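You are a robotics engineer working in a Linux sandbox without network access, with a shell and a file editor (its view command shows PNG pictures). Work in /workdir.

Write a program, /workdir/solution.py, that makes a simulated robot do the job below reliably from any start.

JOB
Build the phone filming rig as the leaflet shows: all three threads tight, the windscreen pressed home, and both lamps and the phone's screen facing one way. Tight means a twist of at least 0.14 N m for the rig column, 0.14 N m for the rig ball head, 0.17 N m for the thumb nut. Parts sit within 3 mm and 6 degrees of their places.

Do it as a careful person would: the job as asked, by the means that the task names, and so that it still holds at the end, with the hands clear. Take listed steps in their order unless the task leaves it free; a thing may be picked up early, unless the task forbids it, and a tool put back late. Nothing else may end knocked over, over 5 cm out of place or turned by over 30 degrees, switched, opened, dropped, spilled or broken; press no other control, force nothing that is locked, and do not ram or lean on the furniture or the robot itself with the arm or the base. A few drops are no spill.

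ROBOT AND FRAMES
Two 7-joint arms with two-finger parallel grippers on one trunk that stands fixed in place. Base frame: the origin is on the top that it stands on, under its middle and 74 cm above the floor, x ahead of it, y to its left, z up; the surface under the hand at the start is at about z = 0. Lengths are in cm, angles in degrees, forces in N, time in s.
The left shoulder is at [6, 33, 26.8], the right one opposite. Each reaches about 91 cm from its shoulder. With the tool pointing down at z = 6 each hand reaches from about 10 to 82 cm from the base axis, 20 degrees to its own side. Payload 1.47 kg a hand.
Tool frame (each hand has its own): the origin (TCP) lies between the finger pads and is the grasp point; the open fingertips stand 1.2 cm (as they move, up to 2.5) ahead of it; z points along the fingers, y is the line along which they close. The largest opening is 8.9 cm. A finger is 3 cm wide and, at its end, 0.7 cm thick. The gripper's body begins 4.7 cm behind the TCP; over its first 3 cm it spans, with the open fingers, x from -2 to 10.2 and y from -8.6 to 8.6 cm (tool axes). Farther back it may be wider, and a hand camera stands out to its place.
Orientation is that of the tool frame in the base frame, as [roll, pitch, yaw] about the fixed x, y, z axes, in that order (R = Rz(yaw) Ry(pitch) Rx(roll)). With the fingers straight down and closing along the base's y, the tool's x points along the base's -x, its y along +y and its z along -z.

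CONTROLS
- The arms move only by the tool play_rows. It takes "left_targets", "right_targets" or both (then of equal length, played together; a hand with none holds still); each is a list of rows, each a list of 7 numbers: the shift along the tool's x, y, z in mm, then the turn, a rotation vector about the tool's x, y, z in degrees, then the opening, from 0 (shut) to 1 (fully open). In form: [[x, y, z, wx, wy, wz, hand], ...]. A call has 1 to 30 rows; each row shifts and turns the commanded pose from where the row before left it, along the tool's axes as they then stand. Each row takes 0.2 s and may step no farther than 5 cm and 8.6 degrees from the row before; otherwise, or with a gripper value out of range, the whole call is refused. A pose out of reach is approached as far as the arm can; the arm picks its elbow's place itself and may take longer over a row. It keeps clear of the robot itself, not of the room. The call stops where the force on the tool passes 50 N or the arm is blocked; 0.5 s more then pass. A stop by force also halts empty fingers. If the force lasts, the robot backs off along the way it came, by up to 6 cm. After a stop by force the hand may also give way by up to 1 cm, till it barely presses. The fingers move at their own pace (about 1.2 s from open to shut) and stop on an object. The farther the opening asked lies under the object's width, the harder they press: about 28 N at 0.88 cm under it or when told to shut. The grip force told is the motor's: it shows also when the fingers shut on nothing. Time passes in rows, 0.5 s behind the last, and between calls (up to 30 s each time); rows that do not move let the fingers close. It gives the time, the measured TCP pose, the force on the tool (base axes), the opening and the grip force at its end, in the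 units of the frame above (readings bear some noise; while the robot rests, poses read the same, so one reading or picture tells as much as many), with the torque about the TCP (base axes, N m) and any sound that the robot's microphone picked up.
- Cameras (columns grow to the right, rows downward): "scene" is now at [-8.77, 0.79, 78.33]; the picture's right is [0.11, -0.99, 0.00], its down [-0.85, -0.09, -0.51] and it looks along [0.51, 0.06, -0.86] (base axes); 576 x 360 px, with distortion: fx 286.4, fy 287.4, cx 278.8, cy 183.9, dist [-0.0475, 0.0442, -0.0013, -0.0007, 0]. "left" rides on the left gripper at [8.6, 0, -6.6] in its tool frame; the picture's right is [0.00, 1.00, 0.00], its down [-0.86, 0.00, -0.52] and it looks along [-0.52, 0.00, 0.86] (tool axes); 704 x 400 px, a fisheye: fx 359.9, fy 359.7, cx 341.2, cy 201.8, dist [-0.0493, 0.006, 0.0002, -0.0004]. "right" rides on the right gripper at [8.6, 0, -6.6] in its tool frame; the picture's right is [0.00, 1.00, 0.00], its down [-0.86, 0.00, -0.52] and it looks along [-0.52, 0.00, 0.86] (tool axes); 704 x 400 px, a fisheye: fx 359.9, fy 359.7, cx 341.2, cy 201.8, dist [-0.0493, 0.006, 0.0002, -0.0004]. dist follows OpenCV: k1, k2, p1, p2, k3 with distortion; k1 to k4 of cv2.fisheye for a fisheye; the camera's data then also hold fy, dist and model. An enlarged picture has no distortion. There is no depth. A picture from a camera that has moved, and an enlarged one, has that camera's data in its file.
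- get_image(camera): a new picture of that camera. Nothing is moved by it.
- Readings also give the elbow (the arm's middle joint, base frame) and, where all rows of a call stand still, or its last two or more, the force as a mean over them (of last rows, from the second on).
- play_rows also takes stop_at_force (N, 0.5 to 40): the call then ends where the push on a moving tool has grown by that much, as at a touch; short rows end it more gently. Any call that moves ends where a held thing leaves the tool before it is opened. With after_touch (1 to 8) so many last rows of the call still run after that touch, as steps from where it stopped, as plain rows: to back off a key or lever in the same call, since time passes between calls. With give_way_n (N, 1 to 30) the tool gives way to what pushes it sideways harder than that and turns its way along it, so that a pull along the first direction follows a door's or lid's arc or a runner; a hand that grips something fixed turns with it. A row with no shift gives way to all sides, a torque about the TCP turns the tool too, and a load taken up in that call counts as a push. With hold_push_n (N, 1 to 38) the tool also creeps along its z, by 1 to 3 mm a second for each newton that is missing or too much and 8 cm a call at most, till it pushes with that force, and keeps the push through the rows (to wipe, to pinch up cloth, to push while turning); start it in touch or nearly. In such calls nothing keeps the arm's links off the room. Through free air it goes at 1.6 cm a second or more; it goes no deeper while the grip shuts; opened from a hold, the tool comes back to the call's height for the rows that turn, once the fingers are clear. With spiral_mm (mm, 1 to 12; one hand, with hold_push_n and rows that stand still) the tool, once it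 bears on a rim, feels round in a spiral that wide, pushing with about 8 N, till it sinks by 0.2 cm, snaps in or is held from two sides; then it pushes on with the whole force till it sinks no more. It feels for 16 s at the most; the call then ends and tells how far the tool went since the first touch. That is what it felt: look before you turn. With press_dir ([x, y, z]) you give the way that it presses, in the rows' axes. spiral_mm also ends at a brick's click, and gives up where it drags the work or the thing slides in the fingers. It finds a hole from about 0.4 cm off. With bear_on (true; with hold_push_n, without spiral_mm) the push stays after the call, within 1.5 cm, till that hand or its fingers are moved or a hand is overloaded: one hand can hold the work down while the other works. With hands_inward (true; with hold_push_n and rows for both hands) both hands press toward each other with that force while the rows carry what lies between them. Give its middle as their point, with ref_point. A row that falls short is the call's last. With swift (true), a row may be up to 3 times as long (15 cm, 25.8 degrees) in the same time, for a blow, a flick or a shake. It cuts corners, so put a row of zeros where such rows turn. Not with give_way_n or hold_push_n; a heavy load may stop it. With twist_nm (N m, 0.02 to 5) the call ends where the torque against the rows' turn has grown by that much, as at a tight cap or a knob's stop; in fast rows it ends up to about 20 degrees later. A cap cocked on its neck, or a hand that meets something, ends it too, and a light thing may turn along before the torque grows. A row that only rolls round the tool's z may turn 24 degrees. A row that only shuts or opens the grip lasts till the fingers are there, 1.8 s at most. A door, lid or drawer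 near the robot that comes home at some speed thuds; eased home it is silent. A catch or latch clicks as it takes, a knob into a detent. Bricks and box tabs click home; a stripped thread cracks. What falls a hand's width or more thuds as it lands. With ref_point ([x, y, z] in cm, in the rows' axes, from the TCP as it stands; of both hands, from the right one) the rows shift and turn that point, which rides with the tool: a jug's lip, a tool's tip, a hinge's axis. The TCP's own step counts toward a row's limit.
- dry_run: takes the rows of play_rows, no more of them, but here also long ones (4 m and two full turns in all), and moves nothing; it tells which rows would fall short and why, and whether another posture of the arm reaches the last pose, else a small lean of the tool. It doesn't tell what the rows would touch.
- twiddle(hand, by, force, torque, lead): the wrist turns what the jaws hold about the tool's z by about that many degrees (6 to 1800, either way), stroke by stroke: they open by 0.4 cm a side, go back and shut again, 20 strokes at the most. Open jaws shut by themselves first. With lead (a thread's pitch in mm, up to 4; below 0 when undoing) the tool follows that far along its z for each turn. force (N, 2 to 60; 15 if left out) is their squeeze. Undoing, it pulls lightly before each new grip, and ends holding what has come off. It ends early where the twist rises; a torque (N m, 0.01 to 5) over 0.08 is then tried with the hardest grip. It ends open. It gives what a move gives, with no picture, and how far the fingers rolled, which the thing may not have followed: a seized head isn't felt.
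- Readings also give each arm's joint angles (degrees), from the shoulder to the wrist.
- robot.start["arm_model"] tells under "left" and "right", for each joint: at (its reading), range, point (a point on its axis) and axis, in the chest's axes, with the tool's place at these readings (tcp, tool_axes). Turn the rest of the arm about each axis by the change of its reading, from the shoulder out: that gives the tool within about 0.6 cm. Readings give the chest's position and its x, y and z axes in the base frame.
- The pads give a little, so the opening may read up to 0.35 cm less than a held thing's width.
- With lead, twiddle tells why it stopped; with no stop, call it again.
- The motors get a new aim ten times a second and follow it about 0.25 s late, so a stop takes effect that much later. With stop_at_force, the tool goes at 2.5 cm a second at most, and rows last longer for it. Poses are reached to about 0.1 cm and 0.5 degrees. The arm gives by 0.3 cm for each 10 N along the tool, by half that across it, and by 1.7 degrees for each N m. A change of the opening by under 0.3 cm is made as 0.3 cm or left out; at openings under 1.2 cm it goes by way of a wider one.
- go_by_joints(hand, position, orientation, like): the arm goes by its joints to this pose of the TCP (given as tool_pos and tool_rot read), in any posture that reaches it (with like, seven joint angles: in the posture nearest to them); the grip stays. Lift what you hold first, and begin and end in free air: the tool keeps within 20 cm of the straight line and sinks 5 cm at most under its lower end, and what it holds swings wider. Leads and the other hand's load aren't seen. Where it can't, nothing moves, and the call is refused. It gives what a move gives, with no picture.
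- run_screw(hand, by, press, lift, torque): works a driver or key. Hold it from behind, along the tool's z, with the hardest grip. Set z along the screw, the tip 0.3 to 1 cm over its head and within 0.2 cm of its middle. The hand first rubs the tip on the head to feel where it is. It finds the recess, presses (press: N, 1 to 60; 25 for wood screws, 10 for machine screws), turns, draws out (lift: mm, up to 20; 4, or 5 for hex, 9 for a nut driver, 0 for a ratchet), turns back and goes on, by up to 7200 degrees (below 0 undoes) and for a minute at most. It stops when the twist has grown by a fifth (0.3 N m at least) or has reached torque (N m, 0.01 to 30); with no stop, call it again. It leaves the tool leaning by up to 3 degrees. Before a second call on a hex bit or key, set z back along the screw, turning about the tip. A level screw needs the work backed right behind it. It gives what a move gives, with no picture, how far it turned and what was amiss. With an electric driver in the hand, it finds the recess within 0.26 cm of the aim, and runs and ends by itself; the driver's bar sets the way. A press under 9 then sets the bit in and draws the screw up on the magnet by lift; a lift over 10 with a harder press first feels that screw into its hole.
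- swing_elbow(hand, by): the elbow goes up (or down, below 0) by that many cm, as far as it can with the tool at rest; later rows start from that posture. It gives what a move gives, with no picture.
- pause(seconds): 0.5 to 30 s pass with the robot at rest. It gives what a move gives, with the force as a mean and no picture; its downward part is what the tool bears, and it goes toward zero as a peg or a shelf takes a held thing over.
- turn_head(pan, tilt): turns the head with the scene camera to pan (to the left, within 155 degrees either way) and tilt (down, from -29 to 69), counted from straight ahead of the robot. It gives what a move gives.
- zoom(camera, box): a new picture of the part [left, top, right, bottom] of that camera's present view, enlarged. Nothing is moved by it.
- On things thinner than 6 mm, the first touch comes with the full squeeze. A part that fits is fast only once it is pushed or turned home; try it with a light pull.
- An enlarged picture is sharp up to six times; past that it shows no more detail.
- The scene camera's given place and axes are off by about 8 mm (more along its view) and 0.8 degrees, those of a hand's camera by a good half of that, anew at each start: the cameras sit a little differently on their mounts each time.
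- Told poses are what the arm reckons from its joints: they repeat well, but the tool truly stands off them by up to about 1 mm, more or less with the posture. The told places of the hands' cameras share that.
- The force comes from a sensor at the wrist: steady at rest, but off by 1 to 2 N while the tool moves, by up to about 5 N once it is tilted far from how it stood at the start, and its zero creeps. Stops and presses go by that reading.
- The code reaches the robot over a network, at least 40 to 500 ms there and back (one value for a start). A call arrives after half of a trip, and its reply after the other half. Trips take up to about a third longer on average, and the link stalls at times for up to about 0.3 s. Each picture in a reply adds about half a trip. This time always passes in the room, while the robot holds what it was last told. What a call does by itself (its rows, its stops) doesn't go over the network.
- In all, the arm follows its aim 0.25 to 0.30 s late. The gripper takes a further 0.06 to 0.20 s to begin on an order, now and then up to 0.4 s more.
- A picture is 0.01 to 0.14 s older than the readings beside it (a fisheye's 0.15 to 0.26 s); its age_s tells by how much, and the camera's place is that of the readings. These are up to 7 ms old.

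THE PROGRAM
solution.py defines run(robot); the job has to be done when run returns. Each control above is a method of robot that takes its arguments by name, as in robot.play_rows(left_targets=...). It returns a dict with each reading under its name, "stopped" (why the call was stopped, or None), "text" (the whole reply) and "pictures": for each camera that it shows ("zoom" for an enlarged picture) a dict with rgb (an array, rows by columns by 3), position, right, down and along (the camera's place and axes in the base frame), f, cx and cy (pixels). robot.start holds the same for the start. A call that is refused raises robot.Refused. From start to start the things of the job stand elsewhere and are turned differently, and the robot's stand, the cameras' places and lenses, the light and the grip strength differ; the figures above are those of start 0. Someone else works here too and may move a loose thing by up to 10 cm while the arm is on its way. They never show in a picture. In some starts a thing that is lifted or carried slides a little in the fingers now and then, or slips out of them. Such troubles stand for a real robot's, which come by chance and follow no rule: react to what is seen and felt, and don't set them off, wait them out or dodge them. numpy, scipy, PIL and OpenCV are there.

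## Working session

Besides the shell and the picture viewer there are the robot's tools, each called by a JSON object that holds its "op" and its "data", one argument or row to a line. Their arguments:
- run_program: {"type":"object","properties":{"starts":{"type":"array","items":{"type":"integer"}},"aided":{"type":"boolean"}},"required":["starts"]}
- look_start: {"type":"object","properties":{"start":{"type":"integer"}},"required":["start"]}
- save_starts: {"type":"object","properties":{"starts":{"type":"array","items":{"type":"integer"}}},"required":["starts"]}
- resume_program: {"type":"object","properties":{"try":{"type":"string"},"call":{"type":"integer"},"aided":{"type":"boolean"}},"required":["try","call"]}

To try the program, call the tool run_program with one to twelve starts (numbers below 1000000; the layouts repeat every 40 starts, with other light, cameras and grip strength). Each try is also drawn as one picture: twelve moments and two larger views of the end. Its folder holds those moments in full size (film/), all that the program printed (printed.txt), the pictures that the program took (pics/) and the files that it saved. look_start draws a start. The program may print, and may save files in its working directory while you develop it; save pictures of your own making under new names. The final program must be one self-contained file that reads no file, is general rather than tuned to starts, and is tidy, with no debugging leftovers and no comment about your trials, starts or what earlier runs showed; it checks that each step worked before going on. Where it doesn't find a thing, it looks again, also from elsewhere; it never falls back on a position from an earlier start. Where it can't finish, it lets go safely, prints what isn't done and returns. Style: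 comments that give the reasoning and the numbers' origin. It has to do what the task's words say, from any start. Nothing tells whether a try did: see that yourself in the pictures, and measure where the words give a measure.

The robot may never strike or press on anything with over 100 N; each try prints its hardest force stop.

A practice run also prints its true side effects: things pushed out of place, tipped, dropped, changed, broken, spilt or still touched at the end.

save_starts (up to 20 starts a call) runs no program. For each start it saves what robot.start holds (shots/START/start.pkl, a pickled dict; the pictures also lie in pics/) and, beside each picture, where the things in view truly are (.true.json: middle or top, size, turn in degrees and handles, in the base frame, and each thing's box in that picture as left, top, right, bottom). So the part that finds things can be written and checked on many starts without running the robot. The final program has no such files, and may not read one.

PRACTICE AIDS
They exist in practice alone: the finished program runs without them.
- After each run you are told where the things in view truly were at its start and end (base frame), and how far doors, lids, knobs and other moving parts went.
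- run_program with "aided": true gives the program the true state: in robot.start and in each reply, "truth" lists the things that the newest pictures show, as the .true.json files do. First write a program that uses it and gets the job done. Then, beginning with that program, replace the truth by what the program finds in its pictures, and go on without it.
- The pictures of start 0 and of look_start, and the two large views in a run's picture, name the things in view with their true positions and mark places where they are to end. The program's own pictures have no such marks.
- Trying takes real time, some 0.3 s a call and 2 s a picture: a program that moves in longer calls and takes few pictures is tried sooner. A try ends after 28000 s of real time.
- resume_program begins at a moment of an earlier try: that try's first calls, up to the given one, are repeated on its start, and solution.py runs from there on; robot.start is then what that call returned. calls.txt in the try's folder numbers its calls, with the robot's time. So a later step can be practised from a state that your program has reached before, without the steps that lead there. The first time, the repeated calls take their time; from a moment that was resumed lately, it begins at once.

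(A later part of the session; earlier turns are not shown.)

```bash
cd /workdir && cat src/60_handle.py src/65_mount.py src/40_calib.py
```

```text
# ---------------------------------------------------------------- taking, carrying and letting go

def corners(*bodies):
    return np.concatenate([apply(b.T, b.shape.all_corners) for b in bodies])


def measure(job, parts, views, sigma):
    """Fits parts that rest together.  `sigma`: along the table, upward, in lean and in yaw."""
    along, up, tilt, yaw = sigma
    body = joined(parts) if len(parts) > 1 else parts[0]
    others = [b for b in job.bodies() if b not in parts and all(b is not hand.held for hand in job.hands)]
    fit = Fit(views, body, others, pose(body.middle()), [along, along, up, tilt, tilt, yaw])
    note("measure", parts[-1].name, len(views), fit, fit.newest)
    return fit


def locate(job, parts, views, sigma, least):
    """Corrects the pose of these parts and of all that they carry, if the newest view bears it out."""
    fit = measure(job, parts, views, sigma)
    if fit.newest < least:
        raise Trouble(f"the {parts[-1].name} isn't where it was", parts[-1].middle())
    move_along([p for p in job.parts.values() if parts[0] in p.stack()], fit.T @ inv(parts[0].T))
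    return fit.quality


def look_from_the_side(hand, part, tool):
    """A view of a part from over a pose of the tool, with the wrist rolled aside; in a list, empty if there is none."""
    roll = -hand.arm.roll_sense * np.sign(hand.arm.solve([tool], hand.q)[0][0, 6] or 1)  # toward the middle of its range
    poses = [tool @ shift(z=-extra) @ turn("z", a * roll) for a in (110, -110, 70, -70, 0) for extra in (4, 9)]
    return [hand.look(corners(part), 2)] if hand.go_to_first(poses) else []


def take(job, move):
    """Grips a part and lifts it.  One picture can't tell depth well, so it is first seen from two sides."""
    part, hand, grip = move.part, move.hand, move.grip
    job.other(hand).park()
    hand.set_width(grip.open)
    before = grip.T @ shift(z=-retreat(part, grip))
    views = look_from_the_side(hand, part, part.T @ before)
    roughly, finely = (0.6, 0.1, 1, part.yaw_for(0.4)), (0.2, 0.15, 0.5, part.yaw_for(0.1))
    if views:
        locate(job, [part], views, roughly, 0.55)
    hand.travel(part.T @ before, move.q[0])
    views.append(hand.look(corners(part), 1.5))
    seen = locate(job, [part], views, finely if len(views) > 1 else roughly, 0.6)
    if seen < 0.9 and (len(part.spins) == 1 or lean(part.T) > 45):  # some parts look much the same end for end
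        with imagined({part: part.reversed()}):
            fit = measure(job, [part], views, roughly)
        if fit.quality > seen + 0.05:
            part.T = fit.T
            raise Trouble(f"the {part.name} is the other way round")
    hand.go(part.T @ before)
    if not hand.approach(part.T @ grip.T, 0.5, 5):
        raise Trouble(f"the fingers met something at the {part.name}", part.middle())
    hand.set_width(0)
    note("width", hand.width, hand.reading("grip_force"), hand.force)
    if not grip.holds(hand.width):
        hand.set_width(grip.open)
        raise Trouble(f"the fingers missed the {part.name}", part.middle())
    hand.held, hand.grip, hand.origin = part, grip, part.T
    hand.hold, hand.depth_error = inv(hand.T) @ part.T, None
    check_hold(job, hand)
    if not hand.slide(shift(z=3) @ hand.T, 0.4, stop_at_force=12):  # the heaviest part weighs 2.2 N
        raise Trouble(f"the {part.name} is caught on something", part.middle())


def check_hold(job, hand):
    """Measures how the part sits in the fingers, in which it may have slid or tipped.

    The first picture is taken while the part's place is still known from two sides.  What that
    picture gets wrong in depth is taken out of the later ones.
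    """
    part = hand.held
    view = hand.look(corners(part), 1.5)
    body = Body(part.shape, part.T)
    if hand.grip.soft:  # the foam is squashed between the jaws
        squash = inv(hand.hold) @ np.diag([1, min(hand.width / hand.grip.width, 1), 1, 1]) @ hand.hold
        body.shape = Shape(*[(colour, apply(squash, c)) for colour, c in zip(part.shape.colours, part.shape.corners)])
    pads, others = hand.T @ shift(z=fingertip(hand.width) - 1), [b for b in job.bodies() if b is not part]
    fit = Fit([view], body, others, pads, [0.2, 0.15, 0.25, 0.7, 1.5, 1.0])
    if fit.quality < 0.85:
        loose = Fit([view], body, others, pads, [0.5, 0.1, 0.6, 0.7, 8, 1.0])
        fit = loose if loose.quality > fit.quality + 0.05 else fit
    note("hold", part.name, fit, hand.depth_error, hand.width)
    if fit.quality < 0.5:  # nothing is learnt, and the sense of touch has to do
        return
    sight = unit(part.middle() - view.eye)
    if hand.depth_error is None:
        hand.depth_error = (apply(fit.T, part.shape.middle) - part.middle()) @ sight
    part.T = shift(*(-hand.depth_error * sight)) @ fit.T
    hand.hold = inv(hand.T) @ part.T


def open_hand(hand):
    hand.held = None
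    hand.set_width(hand.grip.open)


def draw_back(hand, part):
    hand.go(hand.T @ shift(z=-retreat(part, hand.grip) - 1), 1.0)


def check_rest(job, hand, part):
    """Checks that a part that has been let go is at its pose, to 3 mm and 4 degrees."""
    def is_off(fit):
        return (fit.quality < 0.55 or np.linalg.norm(apply(fit.T, part.shape.middle) - part.middle()) > 0.3
                or apart(fit.T, part.T)[1] > 4)

    views = [hand.look(corners(part), 2)]
    if is_off(measure(job, [part], views, (0.2, 0.2, 1, 2))):
        views += look_from_the_side(hand, part, hand.T)
        fit = measure(job, [part], views, (0.4, 0.4, 4, 4))
        if is_off(fit):
            part.T, part.lost = fit.T, fit.quality < 0.55
            raise Trouble(f"the {part.name} doesn't sit as it should", part.middle())


def put_down(job, hand, goal, posture):
    """Sets the held part on the table."""
    part = hand.held
    hand.travel(shift(z=5) @ goal @ inv(hand.hold), posture)
    check_hold(job, hand)
    tool = goal @ inv(hand.hold)
    if not hand.approach(shift(z=0.6) @ tool, 0.5, 5):
        raise Trouble("something is in the way on the table", goal[:3, 3])
    hand.slide(shift(z=-0.5) @ tool, 0.05, stop_at_force=2.5)
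    note("put down", (hand.T - tool)[:3, 3], hand.force)
    open_hand(hand)
    part.T = goal
    draw_back(hand, part)
    locate(job, [part], [hand.look(corners(part), 1.5)], (0.3, 0.1, 0.5, 3), 0.55)


def line_up(job, step, move):
    """Brings the held part over its seat, both being measured with the same camera; gives its goal."""
    hand, receiver = move.hand, job.parts[step.on]
    # The screwed stand is one piece, and its wide foot tells best where its axis is.
    receivers = receiver.stack() if receiver.kind in ROUND + ("base",) else [receiver]
    spin, above, views = inv(upright(place_of(job, step))) @ move.goal, shift(z=step.entry + 0.8), []
    spin = turn("z", heading(spin[:3, 0]))
    for side in (1, -1):  # the held part hides what is right under it
        tool = above @ place_of(job, step) @ spin @ inv(hand.hold)
        if hand.go_to_first([tool @ shift(-4, side * y, -z) for y in (7, 4) for z in (2, 5, 8, 11)]):
            views.append(hand.look(corners(*receivers), 1.5))
            views[-1].gripper = joined([views[-1].gripper, move.part])
    if not views:
        raise NoWay(f"the {receiver.name} can't be looked at")
    sigma = {"bar": (0.25, 0.15, 0.2, 2.5), "lamp": (0.25, 0.15, 0.4, 2), "cradle": (0.25, 0.15, 0.4, 2),
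             "microphone": (0.25, 0.15, 0.4, 2)}.get(receiver.kind, (0.3, 0.15, 0.02, 0.01))
    locate(job, receivers, views, sigma, 0.5)
    goal = place_of(job, step) @ spin
    hand.travel(shift(z=1) @ above @ goal @ inv(hand.hold), move.q[1])
    check_hold(job, hand)
    return goal


# ---------------------------------------------------------------- fitting parts to the rig

GIVE = np.array([0.015, 0.015, 0.04])  # cm for each newton: the arm's give, and along the tool the pads' too
# Where to try next when a part bears on a rim.  The chamfers catch it from about 1 mm off.
PECKS = [shift(), *[shift(*turn("z", a)[:2, 0] * r) for r, first in ((0.13, 90), (0.26, 45)) for a in first + np.array([0, 180, 90, 270])]]
# Pitch in mm, and the twist in N m that the job asks for.
THREADS = {"column": (1.5, 0.14), "ball head": (1.5, 0.14), "nut": (1.25, 0.17)}
EXTRA_TWIST = 0.06  # the wrist's reading is good to about 0.02 N m


def height_over(hand, goal):
    return (hand.T @ hand.hold)[2, 3] - goal[2, 3]


def touch_down(hand, goal, entry):
    """Lowers the held part, giving way to the side; gives the height over the goal at which it came to bear."""
    free = hand.rest()

    def sink(to, step):
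        drop = height_over(hand, goal) - to
        return drop <= 0 or hand.slide(shift(z=-drop) @ hand.T, step, stop_at_force=3)

    for _ in range(6):
        # The arm stops a quarter of a second late, so it creeps wherever a touch is likely.
        if sink(entry + 0.3, 0.2) and sink(entry - 0.5, 0.04) and sink(0.4, 0.12) and sink(-0.6, 0.04):
            break
        note("stop", height_over(hand, goal), hand.force - free)
        if height_over(hand, goal) < 0.25:
            break
        hand.go(shift(z=-0.12) @ hand.T)
        push = hand.rest() - free
        note("bears", height_over(hand, goal), push, hand.reading("wrist_torque"))
        if np.hypot(*push[:2]) > 0.7:
            hand.go(shift(*(push[:2] * GIVE[:2] + unit(push[:2]) * 0.02), 0.05) @ hand.T)
        elif push[2] > 2:
            break
    return height_over(hand, goal)


def pass_back_wall(hand, goal):
    """The cradle's back wall stands 8 mm higher than its sides.

    So the phone comes down in front of it, leans on it, and is guided by it into the slot.
    """
    for y, z in ((-0.25, 5.2), (-0.25, 4.4), (0.2, 4.4), (0.2, 3.4), (0, 3.4)):
        if not hand.slide(goal @ shift(0, y, z) @ inv(hand.hold), 0.07, stop_at_force=3):
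            return


def lower_in(job, hand, goal, entry, deep_enough=0.25):
    """Sinks the held part into its seat.  Where it bears too high, it is lifted and tried a little to the side."""
    for peck in PECKS:
        hand.go(shift(z=entry + 0.5) @ goal @ peck @ inv(hand.hold))
        if hand.held.kind == "phone" and goal[2, 3] > 10:  # on the rig, and not back in the rack
            pass_back_wall(hand, goal @ peck)
        height = touch_down(hand, goal, entry)
        note("down", hand.held.name, height)
        if -0.4 < height < deep_enough:
            return
        hand.go(shift(z=entry + 1 - height) @ hand.T, 0.5)
        check_hold(job, hand)
    raise Trouble(f"the {hand.held.name} doesn't go into its seat", goal[:3, 3])


def set_in(job, step, hand, goal):
    """For the bar, the feet on their pegs, the filters and the phone: all rest in place by their weight."""
    part = hand.held
    lower_in(job, hand, goal, step.entry)
    open_hand(hand)
    part.T = goal
    draw_back(hand, part)


def press_on(job, step, hand, goal):
    """Slips the windscreen over the microphone and presses it home with the shut fingers, till it snaps."""
    part = hand.held
    job.snapped = False
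    lower_in(job, hand, goal, step.entry, step.entry - 1)
    hand.slide(goal @ inv(hand.hold), 0.1, stop_at_force=8)
    note("pushed", height_over(hand, goal), hand.force, job.snapped)
    open_hand(hand)
    draw_back(hand, part)
    hand.set_width(0)
    tip = goal @ shift(z=part.shape.all_corners[:, 2].max() + fingertip(0))
    home = pose(tip[:3, 3], hand.T[:3, :3])
    hand.go(shift(z=part.T[2, 3] - goal[2, 3] + 0.8) @ home, 0.5)
    if hand.slide(shift(z=-0.7) @ home, 0.1, stop_at_force=3):
        raise Trouble("the windscreen isn't on the microphone", goal[:3, 3])
    for force in (10, 17, 24, 31, 38):  # such a fit takes up to 35 N
        hand.play(np.zeros((12, 6)), hold_push_n=force)
        note("pressed", force, hand.T[2, 3] - home[2, 3], hand.force, job.snapped)
        if job.snapped:
            break
    hand.go(shift(z=4) @ home, 0.5)
    part.T = goal
    hand.set_width(hand.grip.open)


# -- threads

def wind_back(hand, to):
    """Rolls the tool till the wrist's last joint stands `to` degrees clockwise of its middle."""
    by = to - hand.arm.roll_sense * math.degrees(hand.q[6])
    n = int(abs(by) / 20) + 1
    hand.play([[0, 0, 0, 0, 0, by / n]] * n)


def turn_held(hand, degrees, **options):
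    """Turns the held part clockwise about its own axis."""
    n = math.ceil(degrees / 7)
    axis = upright(hand.T @ hand.hold)
    row = pose_twist(inv(hand.T) @ axis @ turn("z", -degrees / n) @ inv(axis) @ hand.T) * ROW_UNITS
    hand.play([row] * n, **options)


def start_thread(job, hand, goal, entry):
    """Gives the held part most of a turn under a light push, and tries with a pull whether it has caught."""
    for peck in PECKS[:5]:
        wind_back(hand, -170)
        spin = turn("z", heading((inv(goal) @ hand.T @ hand.hold)[:3, 0]))
        tool = goal @ peck @ spin @ inv(hand.hold)
        hand.go(shift(z=entry + 0.4) @ tool, 0.5)
        free = hand.rest()
        if hand.slide(shift(z=entry - 0.7) @ tool, 0.04, stop_at_force=3):
            break
        note("touch", height_over(hand, goal), hand.force - free)
        for _ in range(4):
            turn_held(hand, 80, hold_push_n=4)
            note("turn", height_over(hand, goal), hand.force - free, hand.reading("wrist_torque"), np.degrees(hand.q[6]))
        for _ in range(4):  # till the tool bears nothing, so that the part's axis is the thread's
            push = hand.rest() - free
            note("ease", push)
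            if np.linalg.norm(push) < 1:
                break
            hand.go(shift(*push * GIVE) @ hand.T)
        hand.go(shift(z=0.3) @ hand.T, 0.1)
        pull = (free - hand.rest())[2]
        note("pull", pull)
        if pull > 2:
            hand.go(shift(z=-0.3) @ hand.T, 0.1)
            return
        hand.go(shift(z=1) @ hand.T, 0.5)
        check_hold(job, hand)
    raise Trouble(f"the {hand.held.name}'s thread doesn't catch", goal[:3, 3])


def tighten(hand, twist):
    """Turns in small steps with the hardest grip till the wrist feels this twist; gives the most that it felt.

    The jaws slip over the nut's lobes, so they may have to turn by a whole lobe, 45 degrees, to bite.
    """
    def felt():
        hand.rest()
        return hand.reading("wrist_torque")[2]

    hand.set_width(hand.grip.width + 1)
    wind_back(hand, min(hand.arm.roll_sense * math.degrees(hand.q[6]) - 20, 90))
    zero, twists = (felt() + felt()) / 2, []
    hand.set_width(0)
    for _ in range(20):
        hand.play([[0, 0, 0, 0, 0, 3]])
        twists.append(felt() - zero)
        if min(twists[-2:]) > twist - 0.02 and twists[-1] >= twist:
            break
    note("twists", np.array(twists), hand.width, hand.reading("grip_force"), hand.force)
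    return max(twists)


def screw_on(job, step, hand, goal):
    part = hand.held
    pitch, asked = THREADS[part.name]
    start_thread(job, hand, goal, step.entry)
    part.on, axis = job.parts[step.on], hand.T @ hand.hold
    open_hand(hand)
    hand.go(shift(*axis[:3, 3]) @ shift(z=hand.grip.T[2, 3]) @ turn("z", heading(hand.T[:3, 0])) @ DOWN, 0.3)
    wind_back(hand, -90)
    part.T = goal
    for _ in range(4):  # four to five turns bring it home, and a call makes about three
        reply = hand.command("twiddle", hand=hand.side, by=1800, force=15, lead=pitch, torque=asked + 0.04)
        hand.opening = hand.width / FULL_WIDTH
        note("twiddle", reply["text"].split("\n")[-3:], hand.T[2, 3] - goal[2, 3] - hand.grip.T[2, 3])
        if reply["stopped"]:
            break
    twist = 0
    for _ in range(3):
        if twist < asked + EXTRA_TWIST / 2:
            twist = tighten(hand, asked + EXTRA_TWIST)
    open_hand(hand)
    draw_back(hand, part)
    if twist < asked:
        raise Trouble(f"the {part.name} doesn't get tight")


def find_bar_again(job, hand):
    """The bar turns along clockwise as the nut gets tight."""
    bar = job.parts["bar"]
    views, before = [hand.look(corners(job.parts["nut"]), 6)], bar.T
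    for yaw in range(-8, -180, -14):
        bar.T = before @ turn("z", yaw)
        with contextlib.suppress(Trouble):
            locate(job, [bar], views, (0.1, 0.1, 0.1, 6), 0.7)
            return
    bar.T = before


def calibrate(hand, base, others):
    """Finds how the hand's camera sits on its mount, and with it the base's place.

    The base's disc is seen from two heights and three sides.  Only the true mount puts it at one
    and the same place, flat on the table, in all of these pictures.
    """
    middle = np.array([0, 0, 1.0])
    outward, seen = heading(base.T[:3, 3] - hand.arm.shoulder), []
    for x, y, z, yaw in ((0, 0, 24, -120), (0, 0, 24, 0), (0, 0, 24, 120), (0, 0, 13, 120), (0, 0, 13, 0),
                         (0, 0, 13, -120), (-6, 6, 17, 0), (0, -6, 17, 0)):
        try:
            hand.travel(shift(*base.T[:2, 3], z) @ turn("z", outward) @ shift(x, y) @ turn("z", yaw) @ DOWN)
        except Trouble:
            continue
        view = hand.look(apply(base.T, base.shape.all_corners), 1.5)
        fit = Fit([view], base, others, base.T, [0.9, 0.9, 0.7, 1, 1, 0.001])
        if fit.quality > 0.6:
            T = inv(view.told) @ fit.T
            seen.append((view.told, apply(T, middle), T[:3, 2]))
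    if len(seen) < 4:
        raise Trouble("the base can't be seen well enough")

    def misfit(x):
        # Each term over its spread: 0.3 mm and 0.3 degrees for a picture, 4 to 8 mm and 0.45 degrees for the mount.
        cameras = [(told @ twist_pose(x[:6]), point, normal) for told, point, normal in seen]
        return np.concatenate([(apply(T, point) - middle - [*x[6:], 0]) / 0.03 for T, point, _ in cameras]
                              + [(T[:3, :3] @ normal)[:2] / 0.005 for T, _, normal in cameras]
                              + [x[:3] / [0.4, 0.4, 0.8], x[3:6] / 0.008])

    x = least_squares(misfit, [0] * 6 + list(base.T[:2, 3]), loss="soft_l1", f_scale=2).x
    hand.mount, base.T = twist_pose(x[:6]), shift(*x[6:])
    note("calibrated", hand.side, len(seen), x[:3], np.degrees(x[3:6]), x[6:], abs(misfit(x)).max())
```

```bash
cd /workdir && cat src/10_shape.py src/20_fit.py
```

```text
# ---------------------------------------------------------------- solid models

def box(x, y, z, bevel=0.0):
    """Corners of a box.  Each extent is (low, high) or a half width; edges may be bevelled."""
    lo, hi = np.array([e if np.ndim(e) else (-e, e) for e in (x, y, z)], float).T
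    signs = np.array(list(itertools.product((-1, 1), repeat=3)))
    inner = (lo + hi) / 2 + signs * ((hi - lo) / 2 - bevel)
    if not bevel:
        return inner
    ways = unit([w for w in itertools.product((0, 1), repeat=3) if 0 < sum(w) < 3])
    return np.concatenate([inner + signs * w * bevel for w in ways])


def lathe(*profile, sides=32):
    """Corners of a body of revolution about z, from (z, radius) pairs."""
    a = np.arange(sides) * 2 * np.pi / sides
    grow = 2 / (1 + np.cos(np.pi / sides))  # the polygon then has the circle's mean radius
    return np.concatenate([np.c_[r * grow * np.cos(a), r * grow * np.sin(a), np.full(sides, z)]
                           for z, r in profile])


class Shape:
    """A union of convex pieces, each given as (colour, corners) and right to within `accuracy`.

    An `unseen` piece is only an obstacle.
    """

    def __init__(self, *pieces, unseen=None, accuracy=0.03):
        self.accuracy = accuracy
        self.colours = [colour for colour, _ in pieces]
        self.corners = [np.asarray(c, float) for _, c in pieces]
        self.all_corners = np.concatenate(self.corners)
        self.planes, self.balls, self.triangles, volumes = [], [], [], []
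        ends, faces, owner = [], [], []
        for k, c in enumerate(self.corners):
            hull = ConvexHull(c)
            self.planes.append(np.unique(hull.equations.round(5), axis=0))
            middle = (c.min(0) + c.max(0)) / 2
            self.balls.append((middle, np.linalg.norm(c - middle, axis=1).max()))
            self.triangles.append(c[hull.simplices])
            volumes.append(hull.volume)
            for v in range(3):
                other = hull.neighbors[:, v]
                bent = (hull.equations[:, :3] * hull.equations[other, :3]).sum(1) < 0.99999
                keep = bent & (np.arange(len(other)) < other)
                ends.append(c[np.delete(hull.simplices, v, 1)[keep]])
                faces.append(np.stack([hull.equations[keep], hull.equations[other[keep]]], 1))
                owner.append(np.full(keep.sum(), k))
        self.ends, self.faces, self.owner = map(np.concatenate, (ends, faces, owner))
        if unseen is not None:
            self.triangles.append(unseen[ConvexHull(unseen).simplices])
        self.sharp = (self.faces[:, 0, :3] * self.faces[:, 1, :3]).sum(1) < 0.5
        self.middle = (self.all_corners.min(0) + self.all_corners.max(0)) / 2
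        self.centroid = np.average([middle for middle, _ in self.balls], 0, volumes)
        self.radius = np.linalg.norm(self.all_corners - self.middle, axis=1).max()
        self._cloud = None

    def cloud(self):
        """Points on the surface, close enough together that no finger fits between them."""
        if self._cloud is None:
            gap = 0.5 if self.radius < 20 else 1.5
            points = []
            for a, b, c in np.concatenate(self.triangles):
                n = int(max(np.linalg.norm(b - a), np.linalg.norm(c - a)) / gap) + 1
                i, j = np.nonzero(np.add.outer(np.arange(n + 1), np.arange(n + 1)) <= n)
                points.append(a + np.outer(i / n, b - a) + np.outer(j / n, c - a))
            points = np.concatenate([self.all_corners] + points)
            self._cloud = points[np.unique((points / gap).round(), axis=0, return_index=True)[1]]
        return self._cloud

    def contour(self, eye, gap, creases):
        """Points, directions and pieces of the edges that an eye would see on each piece alone."""
        front = self.faces[..., :3] @ eye + self.faces[..., 3] > 0
        rim = front[:, 0] != front[:, 1]
        use = rim | (front.all(1) & self.sharp & creases)
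        a, b = self.ends[use, 0], self.ends[use, 1]
        seen = np.linalg.norm(np.cross(b - a, unit(a - eye)), axis=1)
        total = np.concatenate([[0], np.cumsum(seen)])
        at = np.arange(gap / 2, total[-1], gap)
        k = np.searchsorted(total, at) - 1
        points = a[k] + (b - a)[k] * ((at - total[k]) / seen[k])[:, None]
        return points, unit(b - a)[k], self.owner[use][k], rim[use][k]

    def cast(self, eye, rays):
        """How far each ray runs to the shape (inf for a miss), and which piece it meets."""
        depth, piece = np.full(len(rays), np.inf), np.full(len(rays), -1)
        for k, (planes, (middle, radius)) in enumerate(zip(self.planes, self.balls)):
            to = middle - eye
            near = np.nonzero(to @ to - np.maximum(rays @ to, 0) ** 2 < radius ** 2)[0]
            if not len(near):
                continue
            slope = rays[near] @ planes[:, :3].T
            t = -(planes[:, :3] @ eye + planes[:, 3]) / np.where(abs(slope) < 1e-12, 1e-12, slope)
            enter = np.where(slope < 0, t, -np.inf).max(1)
            leave = np.where(slope < 0, np.inf, t).min(1)
            hit = (enter < leave) & (enter > 0) & (enter < depth[near] - 1e-4)
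            depth[near[hit]], piece[near[hit]] = enter[hit], k
        return depth, piece


# ---------------------------------------------------------------- measuring a pose in a picture

class Body:
    """A shape at a pose."""

    def __init__(self, shape, T):
        self.shape, self.T = shape, T

    def middle(self):
        return apply(self.T, self.shape.middle)

    def cloud(self):
        return apply(self.T, self.shape.cloud())

    def yaw_for(self, cm):
        """The turn about the vertical that moves the body's rim by so many cm."""
        return math.degrees(cm / np.linalg.norm((self.cloud() - self.middle())[:, :2], axis=1).max())

    def reversed(self):
        """Its pose when turned end for end on the table."""
        return pose(self.middle()) @ turn("z", 180) @ pose(-self.middle()) @ self.T


def joined(bodies):
    """Several bodies as one, at the first one's pose."""
    T = bodies[0].T
    return Body(Shape(*[(colour, apply(inv(T) @ b.T, c)) for b in bodies
                        for colour, c in zip(b.shape.colours, b.shape.corners)]), T)


def move_along(bodies, change):
    for body in bodies:
        body.T = change @ body.T


class View:
    """An enlarged picture, which has no distortion.  `mount` corrects the camera's told pose."""

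    def __init__(self, picture, mount, gripper=None):
        axes = np.column_stack([picture[k] for k in ("right", "down", "along")])
        self.told = pose(picture["position"], Rotation.from_matrix(axes).as_matrix())
        self.T = self.told @ mount
        self.f, self.centre = picture["f"], np.array([picture["cx"], picture["cy"]])
        self.rgb = picture["rgb"].astype(np.float32)
        self.smooth = cv2.GaussianBlur(self.rgb, (0, 0), 0.8)
        self.size = np.array(self.rgb.shape[1::-1])
        self.gripper = gripper

    @property
    def eye(self):
        return self.T[:3, 3]

    def project(self, points):
        c = (points - self.eye) @ self.T[:3, :3]
        return c[..., :2] / np.maximum(c[..., 2:], 1e-3) * self.f + self.centre

    def rays(self, uv):
        c = (uv - self.centre) / self.f
        return unit(np.concatenate([c, np.ones(c.shape[:-1] + (1,))], -1)) @ self.T[:3, :3].T

    def at_height(self, uv, z):
        rays = self.rays(np.asarray(uv, float))
        return self.eye + rays * (z - self.eye[2]) / np.minimum(rays[..., 2:], -1e-3)

    def inside(self, uv, margin=0):
        return ((uv >= margin) & (uv < self.size - 1 - margin)).all(-1)

    def scale(self, point):
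        """Pixels to the cm at a point."""
        return self.f / max((point - self.eye) @ self.T[:3, 2], 1.0)

    def cast(self, uv, bodies):
        """For each pixel: the distance to the nearest body, its index (-1 for none) and its piece."""
        rays = self.rays(uv)
        depth, which, piece = np.full(len(uv), np.inf), np.full(len(uv), -1), np.full(len(uv), -1)
        for i, body in enumerate(bodies):
            to = body.middle() - self.eye
            if not (to @ to - np.maximum(rays @ to, 0) ** 2 < body.shape.radius ** 2).any():
                continue
            d, k = body.shape.cast(apply(inv(body.T), self.eye), rays @ body.T[:3, :3])
            nearer = d < depth - 1e-4
            depth[nearer], which[nearer], piece[nearer] = d[nearer], i, k[nearer]
        return depth, which, piece


class Edges:
    """A body's visible edges in a view, and how strongly the picture shows an edge across each."""

    STEP = 0.5  # pixels between two samples across an edge

    def __init__(self, view, body, others, reach):
        self.view, shape = view, body.shape
        scale = view.scale(body.middle())
        gap = max(5.0 / scale, 0.08)
        points, along, owner, rim = shape.contour(apply(inv(body.T), view.eye), gap, True)
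        world = apply(body.T, points)
        uv = view.project(world)
        keep = view.inside(uv, 4)
        points, along, owner, rim, world, uv = (a[keep] for a in (points, along, owner, rim, world, uv))
        tangent = unit(view.project(apply(body.T, points + 0.01 * along)) - uv)
        normal = tangent[:, ::-1] * [1, -1]

        # A ray on either side of an edge tells whether it is hidden, and what it stands out against.
        scene = [body] + list(others) + ([view.gripper] if view.gripper else [])
        depth, which, piece = (a.reshape(2, -1) for a in
                               view.cast(np.concatenate([uv - normal, uv + normal]), scene))
        own = (which == 0) & (piece == owner)
        outer, n = np.where(own[1] & ~own[0], 0, 1), np.arange(len(uv))
        normal = normal * (2 * outer - 1)[:, None]
        behind = depth[outer, n] - np.linalg.norm(world - view.eye, axis=1)
        colour = np.array([shape.colours[k] for k in owner], dtype=object)
        against = np.array([scene[i].shape.colours[k] if i >= 0 else "table"
                            for i, k in zip(which[outer, n], piece[outer, n])], dtype=object)
        alike = colour == against
        keep = (np.where(rim, own[0] != own[1], own.all(0)) & (behind > -0.15) & (against != "gripper")
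                & ~(rim & alike & (behind < 0.3)) & (colour != "screen"))
        self.points, self.uv, self.normal = points[keep], uv[keep], normal[keep]
        self.colour, self.owner = colour[keep], owner[keep]
        # Edges between faces of one colour show only by their shading, if at all.
        self.sure = ~alike[keep]
        self.weight = np.where(self.sure, 1.0, 0.3)

        half = int(max(reach * scale, 3) / self.STEP) + 4
        self.offsets = np.arange(-half, half + 1) * self.STEP
        self.tolerance = max(1.2, shape.accuracy * scale)  # pixels
        self.strength = np.zeros((len(self.uv), len(self.offsets)), np.float32)
        if len(self.uv):
            self._read(tangent[keep], against[keep])

    def _read(self, tangent, against):
        across = self.uv[:, None] + self.offsets[:, None] * self.normal[:, None]
        profile = sum(cv2.remap(self.view.smooth, (across + s * tangent[:, None]).astype(np.float32), None,
                                cv2.INTER_LINEAR, borderMode=cv2.BORDER_REPLICATE) for s in (-2, 0, 2)) / 3
        step = np.zeros_like(profile)
        step[:, 2:-2] = profile[:, 4:] - profile[:, :-4]
        self.slope = np.linalg.norm(step, axis=2)
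        level = profile.mean(2)
        contrast = self.slope / (level + 25)  # relative, so that it holds in any light
        # Black plastic is darker than whatever else there is.
        dark = (self.colour == "black").astype(float) - (against == "black")
        contrast *= np.where(dark[:, None] * step.sum(2) < 0, 0.25, 1.0)
        peak = np.zeros(contrast.shape, bool)
        peak[:, 1:-1] = (self.slope[:, 1:-1] >= self.slope[:, :-2]) & (self.slope[:, 1:-1] > self.slope[:, 2:])
        # Grain and soft shadows stay under a contrast of 0.05; from 0.25 on an edge is plain.
        self.strength = (peak * np.clip((contrast - 0.05) / 0.2, 0, 1) ** 0.5).astype(np.float32)

    def misfit(self, T):
        """How far the edges move across themselves when the body takes this pose."""
        return ((self.view.project(apply(T, self.points)) - self.uv) * self.normal).sum(1)

    def nearest(self, at, width):
        """Place and strength of the picture's edge that best explains each offset."""
        gain = self.strength * np.exp(-0.5 * ((self.offsets - at[:, None]) / width) ** 2)
        k = gain.argmax(1).clip(1, len(self.offsets) - 2)
        n = np.arange(len(k))
        if not len(k):
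            return at, at
        a, b, c = (self.slope[n, k + d] for d in (-1, 0, 1))
        top = np.clip(0.5 * (a - c) / np.minimum(a - 2 * b + c, -1e-6), -1, 1)
        return self.offsets[k] + top * self.STEP, self.strength[n, k]


def jacobian(function, n):
    return np.stack([(function(1e-4 * e) - function(-1e-4 * e)) / 2e-4 for e in np.eye(n)], 1)


class Fit:
    """The pose of a body that puts its edges on those in some views.

    It may leave its present pose by about `sigma`: three shifts (cm) and three turns (degrees) in
    the axes of `frame`.  `quality` is the share of the outline that the pictures then confirm, and
    `newest` that share for the last picture alone.
    """

    def __init__(self, views, body, others, frame, sigma):
        self.start, self.frame = body.T, frame
        self.sigma = np.concatenate([sigma[:3], np.radians(sigma[3:])])
        moved, x = Body(body.shape, body.T), np.zeros(6)
        size = np.linalg.norm(body.middle() - frame[:3, 3]) + body.shape.radius
        reach = min(2.2 * math.hypot(self.sigma[:3].max(), self.sigma[3:].max() * size), 2.0)
        for stage, r in enumerate((reach, max(reach / 4, 0.12), 0.08)):
            self.edges = [Edges(v, moved, others, r) for v in views]
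            self.count = sum(e.sure.sum() for e in self.edges)
            if self.count < 12:
                self.T, self.quality, self.newest, self.spread = body.T, 0.0, 0.0, self.sigma
                return
            base = x
            J = np.concatenate([jacobian(lambda d: e.misfit(self._pose(base + d)), 6) for e in self.edges])
            if stage < 2:
                x = base + self._search(J, base, 1.0 if stage == 0 else 0.3)
            x = self._polish(J, base, x)
            moved.T = self._pose(x)
        self.T, self.moved = moved.T, x * self.sigma

    def _pose(self, x):
        return self.frame @ twist_pose(x * self.sigma) @ inv(self.frame) @ self.start

    def _split(self, values):
        return zip(self.edges, np.split(values, np.cumsum([len(e.uv) for e in self.edges])[:-1], axis=-1))

    def _search(self, J, base, spread):
        """Cross-entropy search, first on blurred edges, so that a wrong edge nearby is no trap."""
        rng = np.random.default_rng(0)
        mean, cov = np.zeros(6), np.eye(6) * spread ** 2
        for _ in range(6):
            tries = rng.multivariate_normal(mean, cov, 500)
            tries[0], tries[1] = mean, 0
            score = -0.003 * ((base + tries) ** 2).sum(1) * self.count
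            for e, at in self._split(tries @ J.T):
                if not len(e.uv):
                    continue
                width = max(0.3 * at.std(0).mean(), e.tolerance) / e.STEP
                blurred = e.strength.copy()
                for d in range(1, min(int(2 * width) + 1, blurred.shape[1])):
                    fade = math.exp(-0.5 * (d / width) ** 2)
                    np.maximum(blurred[:, d:], fade * e.strength[:, :-d], out=blurred[:, d:])
                    np.maximum(blurred[:, :-d], fade * e.strength[:, d:], out=blurred[:, :-d])
                blurred[:, [0, -1]] = 0
                k = ((at - e.offsets[0]) / e.STEP).round().astype(int).clip(0, blurred.shape[1] - 1)
                score += blurred[np.arange(len(e.uv)), k] @ e.weight
            best = tries[np.argsort(-score)[:30]]
            mean, cov = best.mean(0), 1.3 * np.cov(best.T) + 1e-8 * np.eye(6)
        return best[0]

    def _polish(self, J, base, x):
        """Gauss-Newton steps toward the nearest edges."""
        for width in (3, 2, 1.5, 1, 1):
            miss, weight, good = [], [], []
            for e, at in self._split(J @ (x - base)):
                place, strength = e.nearest(at, width * e.tolerance)
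                r = (place - at) / e.tolerance
                miss.append(place - at)
                # Neighbouring samples share their errors: each counts as if 1.5 tolerances off.
                weight.append(e.weight * strength / (1 + (r / width) ** 2) ** 2 / (1.5 * e.tolerance) ** 2)
                good.append((np.minimum(2 * strength, 1) * (abs(r) < 1.5))[e.sure])
            miss, weight = np.concatenate(miss), np.concatenate(weight)
            H = J.T @ (J * weight[:, None]) + np.eye(6)
            x = x + np.linalg.solve(H, J.T @ (weight * miss) - x)
        self.quality = float(np.concatenate(good).mean())
        self.newest = float(good[-1].mean()) if len(good[-1]) >= 12 else self.quality
        self.spread = np.sqrt(np.diag(np.linalg.inv(H))) * self.sigma
        return x
```

```bash
cd /workdir && cat dev/devlib.py dev/build.sh dev/ck.sh dev/sm.py dev/fake.py dev/offl.py; ls runs | tail -20; ls runs/024_start57 | head -30
```

```text
import pickle,base64,zlib,time
np.set_printoptions(suppress=True,linewidth=250)
DEV=dict(n=0,t=0,limit=3000,save=True,quiet=False)
LOG=[]
def note(*a):
    o=[]
    for x in a:
        if isinstance(x,Fit): o.append('q%.2f n%d '%(x.quality,x.count)+(str(np.concatenate([x.moved[:3],np.degrees(x.moved[3:])]).round(2)) if hasattr(x,'moved') else ''))
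        elif isinstance(x,np.ndarray): o.append(str(x.round(2)))
        elif isinstance(x,float): o.append('%.2f'%x)
        else: o.append(str(x))
    line='[%d %.0f] '%(DEV['n'],DEV['t'])+' '.join(' '.join(o).split())
    if DEV['save']: open('log.txt','a').write(line+'\n')
    elif not DEV['quiet']: print(line)
    LOG.append(line)
_print=print
def print(*a,**k):
    if DEV['save']: note('PRINT',*a)
    _print(*a,**k)
_call=Job.call
def dev_call(s,name,**kw):
    Q0=[np.degrees(h.q).round(1).tolist() for h in s.hands]
    try: r=_call(s,name,**kw)
    except s.robot.Refused as e:
        note('REFUSED',name,e,*([kw['hand'],np.degrees(s.hands[kw['hand']=='right'].q),np.array(kw['like']),np.array(kw['position'])] if name=='go_by_joints' else []))
        if name=='go_by_joints' and DEV['save']: open('legs.txt','a').write(repr((0,kw['hand'],[np.degrees(h.q).round(1).tolist() for h in s.hands],kw['like']))+'\n')
        raise
    if name=='go_by_joints' and DEV['save']: open('legs.txt','a').write(repr((1,kw['hand'],Q0,kw['like'],r[kw['hand']+'_joint angles']))+'\n')
    DEV['n']+=1
    if DEV['n']>DEV['limit']: raise SystemExit('dev call limit')
    DEV['t']=r.get('t',DEV['t'])
    if r.get('stopped') and 'changed by as much' not in r['stopped']: note('stopped:',r['stopped'])
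    for l in r['text'].splitlines():
        if l.startswith('heard'): note(l)
    if DEV['save'] and 'zoom' in r.get('pictures',{}):
        pic=r['pictures']['zoom']; h=s.hands[kw['camera']=='right']
        pickle.dump(dict(pic={k:v for k,v in pic.items() if k!='rgb'},jpg=cv2.imencode('.jpg',pic['rgb'][...,::-1],[1,96])[1],T=h.T,width=h.width,side=h.side,mount=h.mount,q=[g.q for g in s.hands],
            parts={n:p.T for n,p in s.parts.items() if not p.lost},held=h.held and h.held.name),open('p%04d.pkl'%DEV['n'],'wb'))
    return r
Job.call=dev_call
def checkpoint(job,name):
    if not DEV['save']: return
    d=dict(n=DEV['n'],start={k:v for k,v in job.robot.start.items() if k in('arm_model','chest position','chest axes')},lens={h.side:{k:(v if k!='rgb' else v.shape) for k,v in h.lens.items()} for h in job.hands},
        readings={k:v for k,v in job.readings.items() if k not in('pictures','truth','text','arm_model')},
        parts={n:(p.T,p.on and p.on.name,p.lost) for n,p in job.parts.items()},fixed=[b.T for b in job.fixed],job={k:getattr(job,k) for k in('table','floor','calibrated','bar_yaw','done')},
        hands=[{k:getattr(h,k) for k in('T','bias','mount','opening','table_colour')} for h in job.hands])
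    pickle.dump(d,open('ck_%s.pkl'%name.replace(' ',''),'wb')); note('checkpoint',name)
def restore(robot,blob):
    d=pickle.loads(zlib.decompress(base64.b64decode(blob)))
    class Rb:
        def __getattr__(s,k): return getattr(robot,k)
    rb=Rb(); rb.start={**d['readings'],**d['start'],'pictures':{s:{**l,'rgb':np.zeros(l['rgb'],np.uint8)} for s,l in d['lens'].items()}}
    job=Job(rb); DEV['n']=d['n']; job.__dict__.update(d['job'])
    for n,(T,on,lost) in d['parts'].items(): p=job.parts[n]; p.T,p.on,p.lost=T,on and job.parts[on],lost
    job.fixed=[Body(s,T) for s,T in zip((LEAFLET,EMPTY_RACK,PARTITION),d['fixed'])]
    for h,s in zip(job.hands,d['hands']): h.__dict__.update(s)
    return job
#!/bin/bash
# usage: build.sh [extra files appended]
cd /workdir; cat src/*.py "$@" > solution.py; cat src/*.py > dev/S.py
#!/bin/bash
# ck.sh checkpoint.pkl -> dev/blob.py
python3 -c "
import sys,base64,zlib,pickle
b=open('$1','rb').read(); print('call',pickle.loads(b)['n'])
open('/workdir/dev/blob.py','w').write('BLOB=%r\n'%base64.b64encode(zlib.compress(b)))"
"""sm.py run_prefix : one-line-per-start summary of dev logs"""
import sys,glob,re
for d in sorted(glob.glob('/workdir/runs/%s*'%sys.argv[1])):
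    try: L=open(d+'/log.txt').read().splitlines()
    except FileNotFoundError: print(d,'no log'); continue
    s=''; lowq=[]
    for l in L:
        n=l[1:].split()[0]; w=l.split('] ',1)[1].split()
        if w[0] in('FIT','SHIFT'):
            i=[x in('left','right') for x in w].index(True); s+=' %s%s:%s'%('>' if w[0]=='SHIFT' else '',''.join(x[:3] for x in w[1:i])[:4],w[i][0].upper())
        elif w[0] in('PRINT','REFUSED','stopped:') or w[0].startswith('heard') and 'snap' not in l:
            m=' {%s@%s}'%(' '.join(w[1:] if w[0]=='PRINT' else w).replace('Fitting the ','').replace('there is ','')[:70 if w[0]!='REFUSED' else 7],n); s+=m
        elif w[0]=='down' and not -.4<float(w[-1])<.25 and 'winds' not in l: s+=' [peck %s@%s]'%(w[-1],n)
        elif w[0]=='pull' and float(w[1])<=2: s+=' [nocatch@%s]'%n
        elif w[0] in('measure','hold'):
            q=float(re.search(r' q([\d.]+)',l).group(1))
            if q<.72: s+=' (%s%.2f@%s)'%(w[0][0],q,n)
    print(d.split('/')[-1],L[-1].split(']')[0]+']',s)
"""kinematic fake: fake.py layouts..."""
import offl
from offl import *
class Kin(FakeRobot):
    def __init__(s,n):
        super().__init__(n); s.r={k:v for k,v in s.start.items() if k not in('pictures',)}; s.arm={h:Arm(s.start,h) for h in('left','right')}; s.r['t']=0; s.job=None; s.bad=[]
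        s.q={h:np.radians(s.r[h+'_joint angles']) for h in s.arm}; s.sync()
    def sync(s,**k):
        for h,a in s.arm.items():
            T=a.forward(s.q[h][None])[0][0]; s.r[h+'_tool_pos']=T[:3,3].tolist(); s.r[h+'_tool_rot']=Rotation.from_matrix(T[:3,:3]).as_euler('xyz',degrees=True).tolist(); s.r[h+'_joint angles']=np.degrees(s.q[h]).tolist()
        return {**s.r,'stopped':None,'text':'',**k}
    def dry_run(s,**k): return dict(text='ok')
    def pause(s,seconds): s.r['t']+=seconds+.3; return s.sync()
    def go_by_joints(s,hand,position,orientation,like):
        T=pose(position,Rotation.from_euler('xyz',orientation,degrees=True).as_matrix()); q,ok=s.arm[hand].descend(T[None],np.radians(like)[None],6)
        o='left' if hand=='right' else 'right'; ob=s.arm[o].balls(s.q[o])
        for u in np.linspace(0,1,12)[1:]:
            qq=s.q[hand]+(q[0]-s.q[hand])*u; TT=s.arm[hand].forward(qq[None])[0][0]
            if min(ball_gap(s.arm[hand].balls(qq)[1:],ob),(box_distance(apply(inv(TT),ob[:,:3]),gripper_boxes(5)).min(1)-ob[:,3]).min())<5: raise s.Refused('other arm')
        s.r['t']+=1.5+abs(q[0]-s.q[hand]).max(); s.q[hand]=q[0]; return s.sync()
    def play_rows(s,**k):
        for h,a in s.arm.items():
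            rows=k.get(h+'_targets')
            if rows:
                T=a.forward(s.q[h][None])[0][0]; q=s.q[h][None]
                for i,r in enumerate(rows):
                    T=T@twist_pose(np.array(r[:6])/ROW_UNITS)
                    if i%6==5 or i==len(rows)-1:
                        q,ok=a.descend(T[None],q,6)
                        if not ok[0]: s.bad.append('short'); note('SHORT',h,T[:3,3],np.degrees(q[0]).round())
                s.q[h]=q[0]; w=rows[-1][6]*FULL_WIDTH; hand=s.job.hands[h=='right']
                s.r[h+'_width']=max(w,s.job.move.grip.width) if s.job.move and s.job.move.hand is hand else w; s.r['t']+=.2*len(rows)+.8
        return s.sync()
class DummyFit:
    def __init__(s,views,body,*a): s.T=body.T; s.quality=s.newest=1.; s.count=0
class DV: pass
def zoom(s,c,h):
    v=DV(); v.gripper=gripper_body(s.T,s.width); v.eye=(s.T@CAMERA)[:3,3]; s.job.robot.r['t']+=1.5; return v
def fasten(job,step,hand,goal):
    p=hand.held
    if p.name in THREADS:
        hand.go(shift(z=1.2)@goal@inv(hand.hold)); wind_back(hand,-170); turn_held(hand,320); wind_back(hand,0)
    else: hand.go(goal@inv(hand.hold))
    open_hand(hand); p.T=goal; draw_back(hand,p)
def fb(job,hand): job.parts['bar'].T=job.parts['bar'].T@turn('z',-8)
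def la(job,p): note('LOOK AGAIN')
offl.Fit=DummyFit; Hand.zoom=zoom; offl.screw_on=offl.press_on=offl.set_in=fasten; offl.find_bar_again=fb; offl.look_again=la
_pd=offl.put_down
def pd(job,hand,goal,q):
    _s=Hand.slide
    def sl(s,g,step=2.,**o): return _s(s,shift(z=.5)@g if o.get('stop_at_force')==2.5 else g,step,**o)
    Hand.slide=sl
    try: _pd(job,hand,goal,q)
    finally: Hand.slide=_s
offl.put_down=pd
offl.print=lambda *a: note('PRINT',*a)
def one(n,verbose=False):
    DEV['quiet']=not verbose; DEV['n']=0; LOG.clear(); r=Kin(n); job=r.job=truth_job(n,r); t=time.time()
    for h in job.hands: r.q[h.side]=PARKED.copy()
    job.readings=r.sync()
    for h in job.hands: h.T=h.told()
    choose_bar_yaw(job); build(job)
    for h in job.hands: let_go_safely(h)
    s=''
    for l in LOG:
        w=l.split('] ',1)[1].split()
        if w[0] in('FIT','SHIFT'):
            i=[x in('left','right') for x in w].index(True); s+=' %s%s:%s%.1f'%('>' if w[0]=='SHIFT' else '',''.join(x[:3] for x in w[1:i])[:4],w[i][0].upper(),float(w[i+1]))
        elif w[0] in('PRINT','SHORT','REFUSED'):
            m=' {'+' '.join(w[1:]).replace('Fitting the ','').replace('there is ','')[:50]+'}'
            if not s.endswith(m): s+=m
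    _print(n,'OK' if len(job.done)==12 else 'FAIL','%.0fs'%(time.time()-t),'yaw%d'%job.bar_yaw,s,flush=True); return job
_print=offl._print
if __name__=='__main__':
    for n in sys.argv[1:]: one(int(n),len(sys.argv)==2 and 'V' in os.environ)
import sys,glob,os; sys.path.insert(0,'/workdir/dev')
for _f in sorted(glob.glob('/workdir/src/*.py'))+['/workdir/dev/devlib.py']: exec(compile(open(_f).read(),_f,'exec'))
DEV['save']=False
ALL=pickle.load(open('/workdir/dev/allT.pkl','rb'))
class FakeRobot:
    class Refused(Exception): pass
    def __init__(s,n): s.start=pickle.load(open(f'/workdir/shots/{n}/start.pkl','rb'))
def load_ck(f): return restore(FakeRobot(0),base64.b64encode(zlib.compress(open(f,'rb').read())))
NAMES={'cross bar':'bar','video lamp':'lamp','white lamp filter':'white filter','orange lamp filter':'orange filter','phone cradle':'cradle','teal phone':'phone','rig microphone':'microphone','rig column':'column','rig ball head':'ball head','thumb nut':'nut','foam windscreen':'windscreen','weighted rig base':'base'}
def from_truth(job,truth):
    for t in truth:
        if t['name']=='leaflet':
            if t['centre'][0]<85: leaf=Body(LEAFLET,shift(*t['centre'][:2])@turn('z',t['yaw']))
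            continue
        n=NAMES[t['name']]
        if n=='lamp': n='lamp 1' if job.parts['lamp 1'].lost else 'lamp 2'
        p=job.parts[n]; T=pose(t['centre'])@turn('z',t['yaw']+(90 if n=='windscreen' else 0))@turn('x',t['tilt'])@shift(*-p.shape.middle)
        if n=='ball head': T=T@shift(-.45,0,0)
        T[2,3]+=(-apply(T,p.shape.all_corners)[:,2].min()) if n not in RACK else 0
        p.T,p.lost=T,False
    job.fixed=[leaf,Body(EMPTY_RACK,job.parts['orange filter'].T@shift(0,.5,-1.6)),Body(PARTITION,leaf.T@shift(y=12))]
    L=apply(inv(leaf.T),np.dstack([GRID,0*GRID[...,0]])); b=job.parts['base'].T[:2,3]
    job.table=(L[...,1]<11)&(GRID[...,0]>0)&(abs(GRID[...,1]-b[1])<45); job.calibrated=True
    for foot in [np.zeros(3)]+[h.arm.shoulder for h in job.hands]: job.table&=np.linalg.norm(GRID-foot[:2],axis=2)>8
def truth_job(n,robot=None):
    job=Job(robot or FakeRobot(n%40)); from_truth(job,ALL[n%40]); return job
018_start0
019_start101
019_start104
019_start110
019_start81
019_start82
019_start84
019_start90
019_start95
020_start120
020_start126
020_start131
020_start137
021_start126
022_start126
023_start126
024_start44
024_start55
024_start57
024_start62
calls.txt
ck_ballhead.pkl
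ck_bar.pkl
ck_column.pkl
ck_cradle.pkl
ck_lamp1.pkl
ck_nut.pkl
film
film.png
legs.txt
log.txt
p0008.pkl
p0011.pkl
p0015.pkl
p0018.pkl
p0024.pkl
p0027.pkl
p0031.pkl
p0034.pkl
p0040.pkl
p0043.pkl
p0046.pkl
p0049.pkl
p0052.pkl
p0055.pkl
p0058.pkl
p0061.pkl
p0067.pkl
p0070.pkl
p0073.pkl
```

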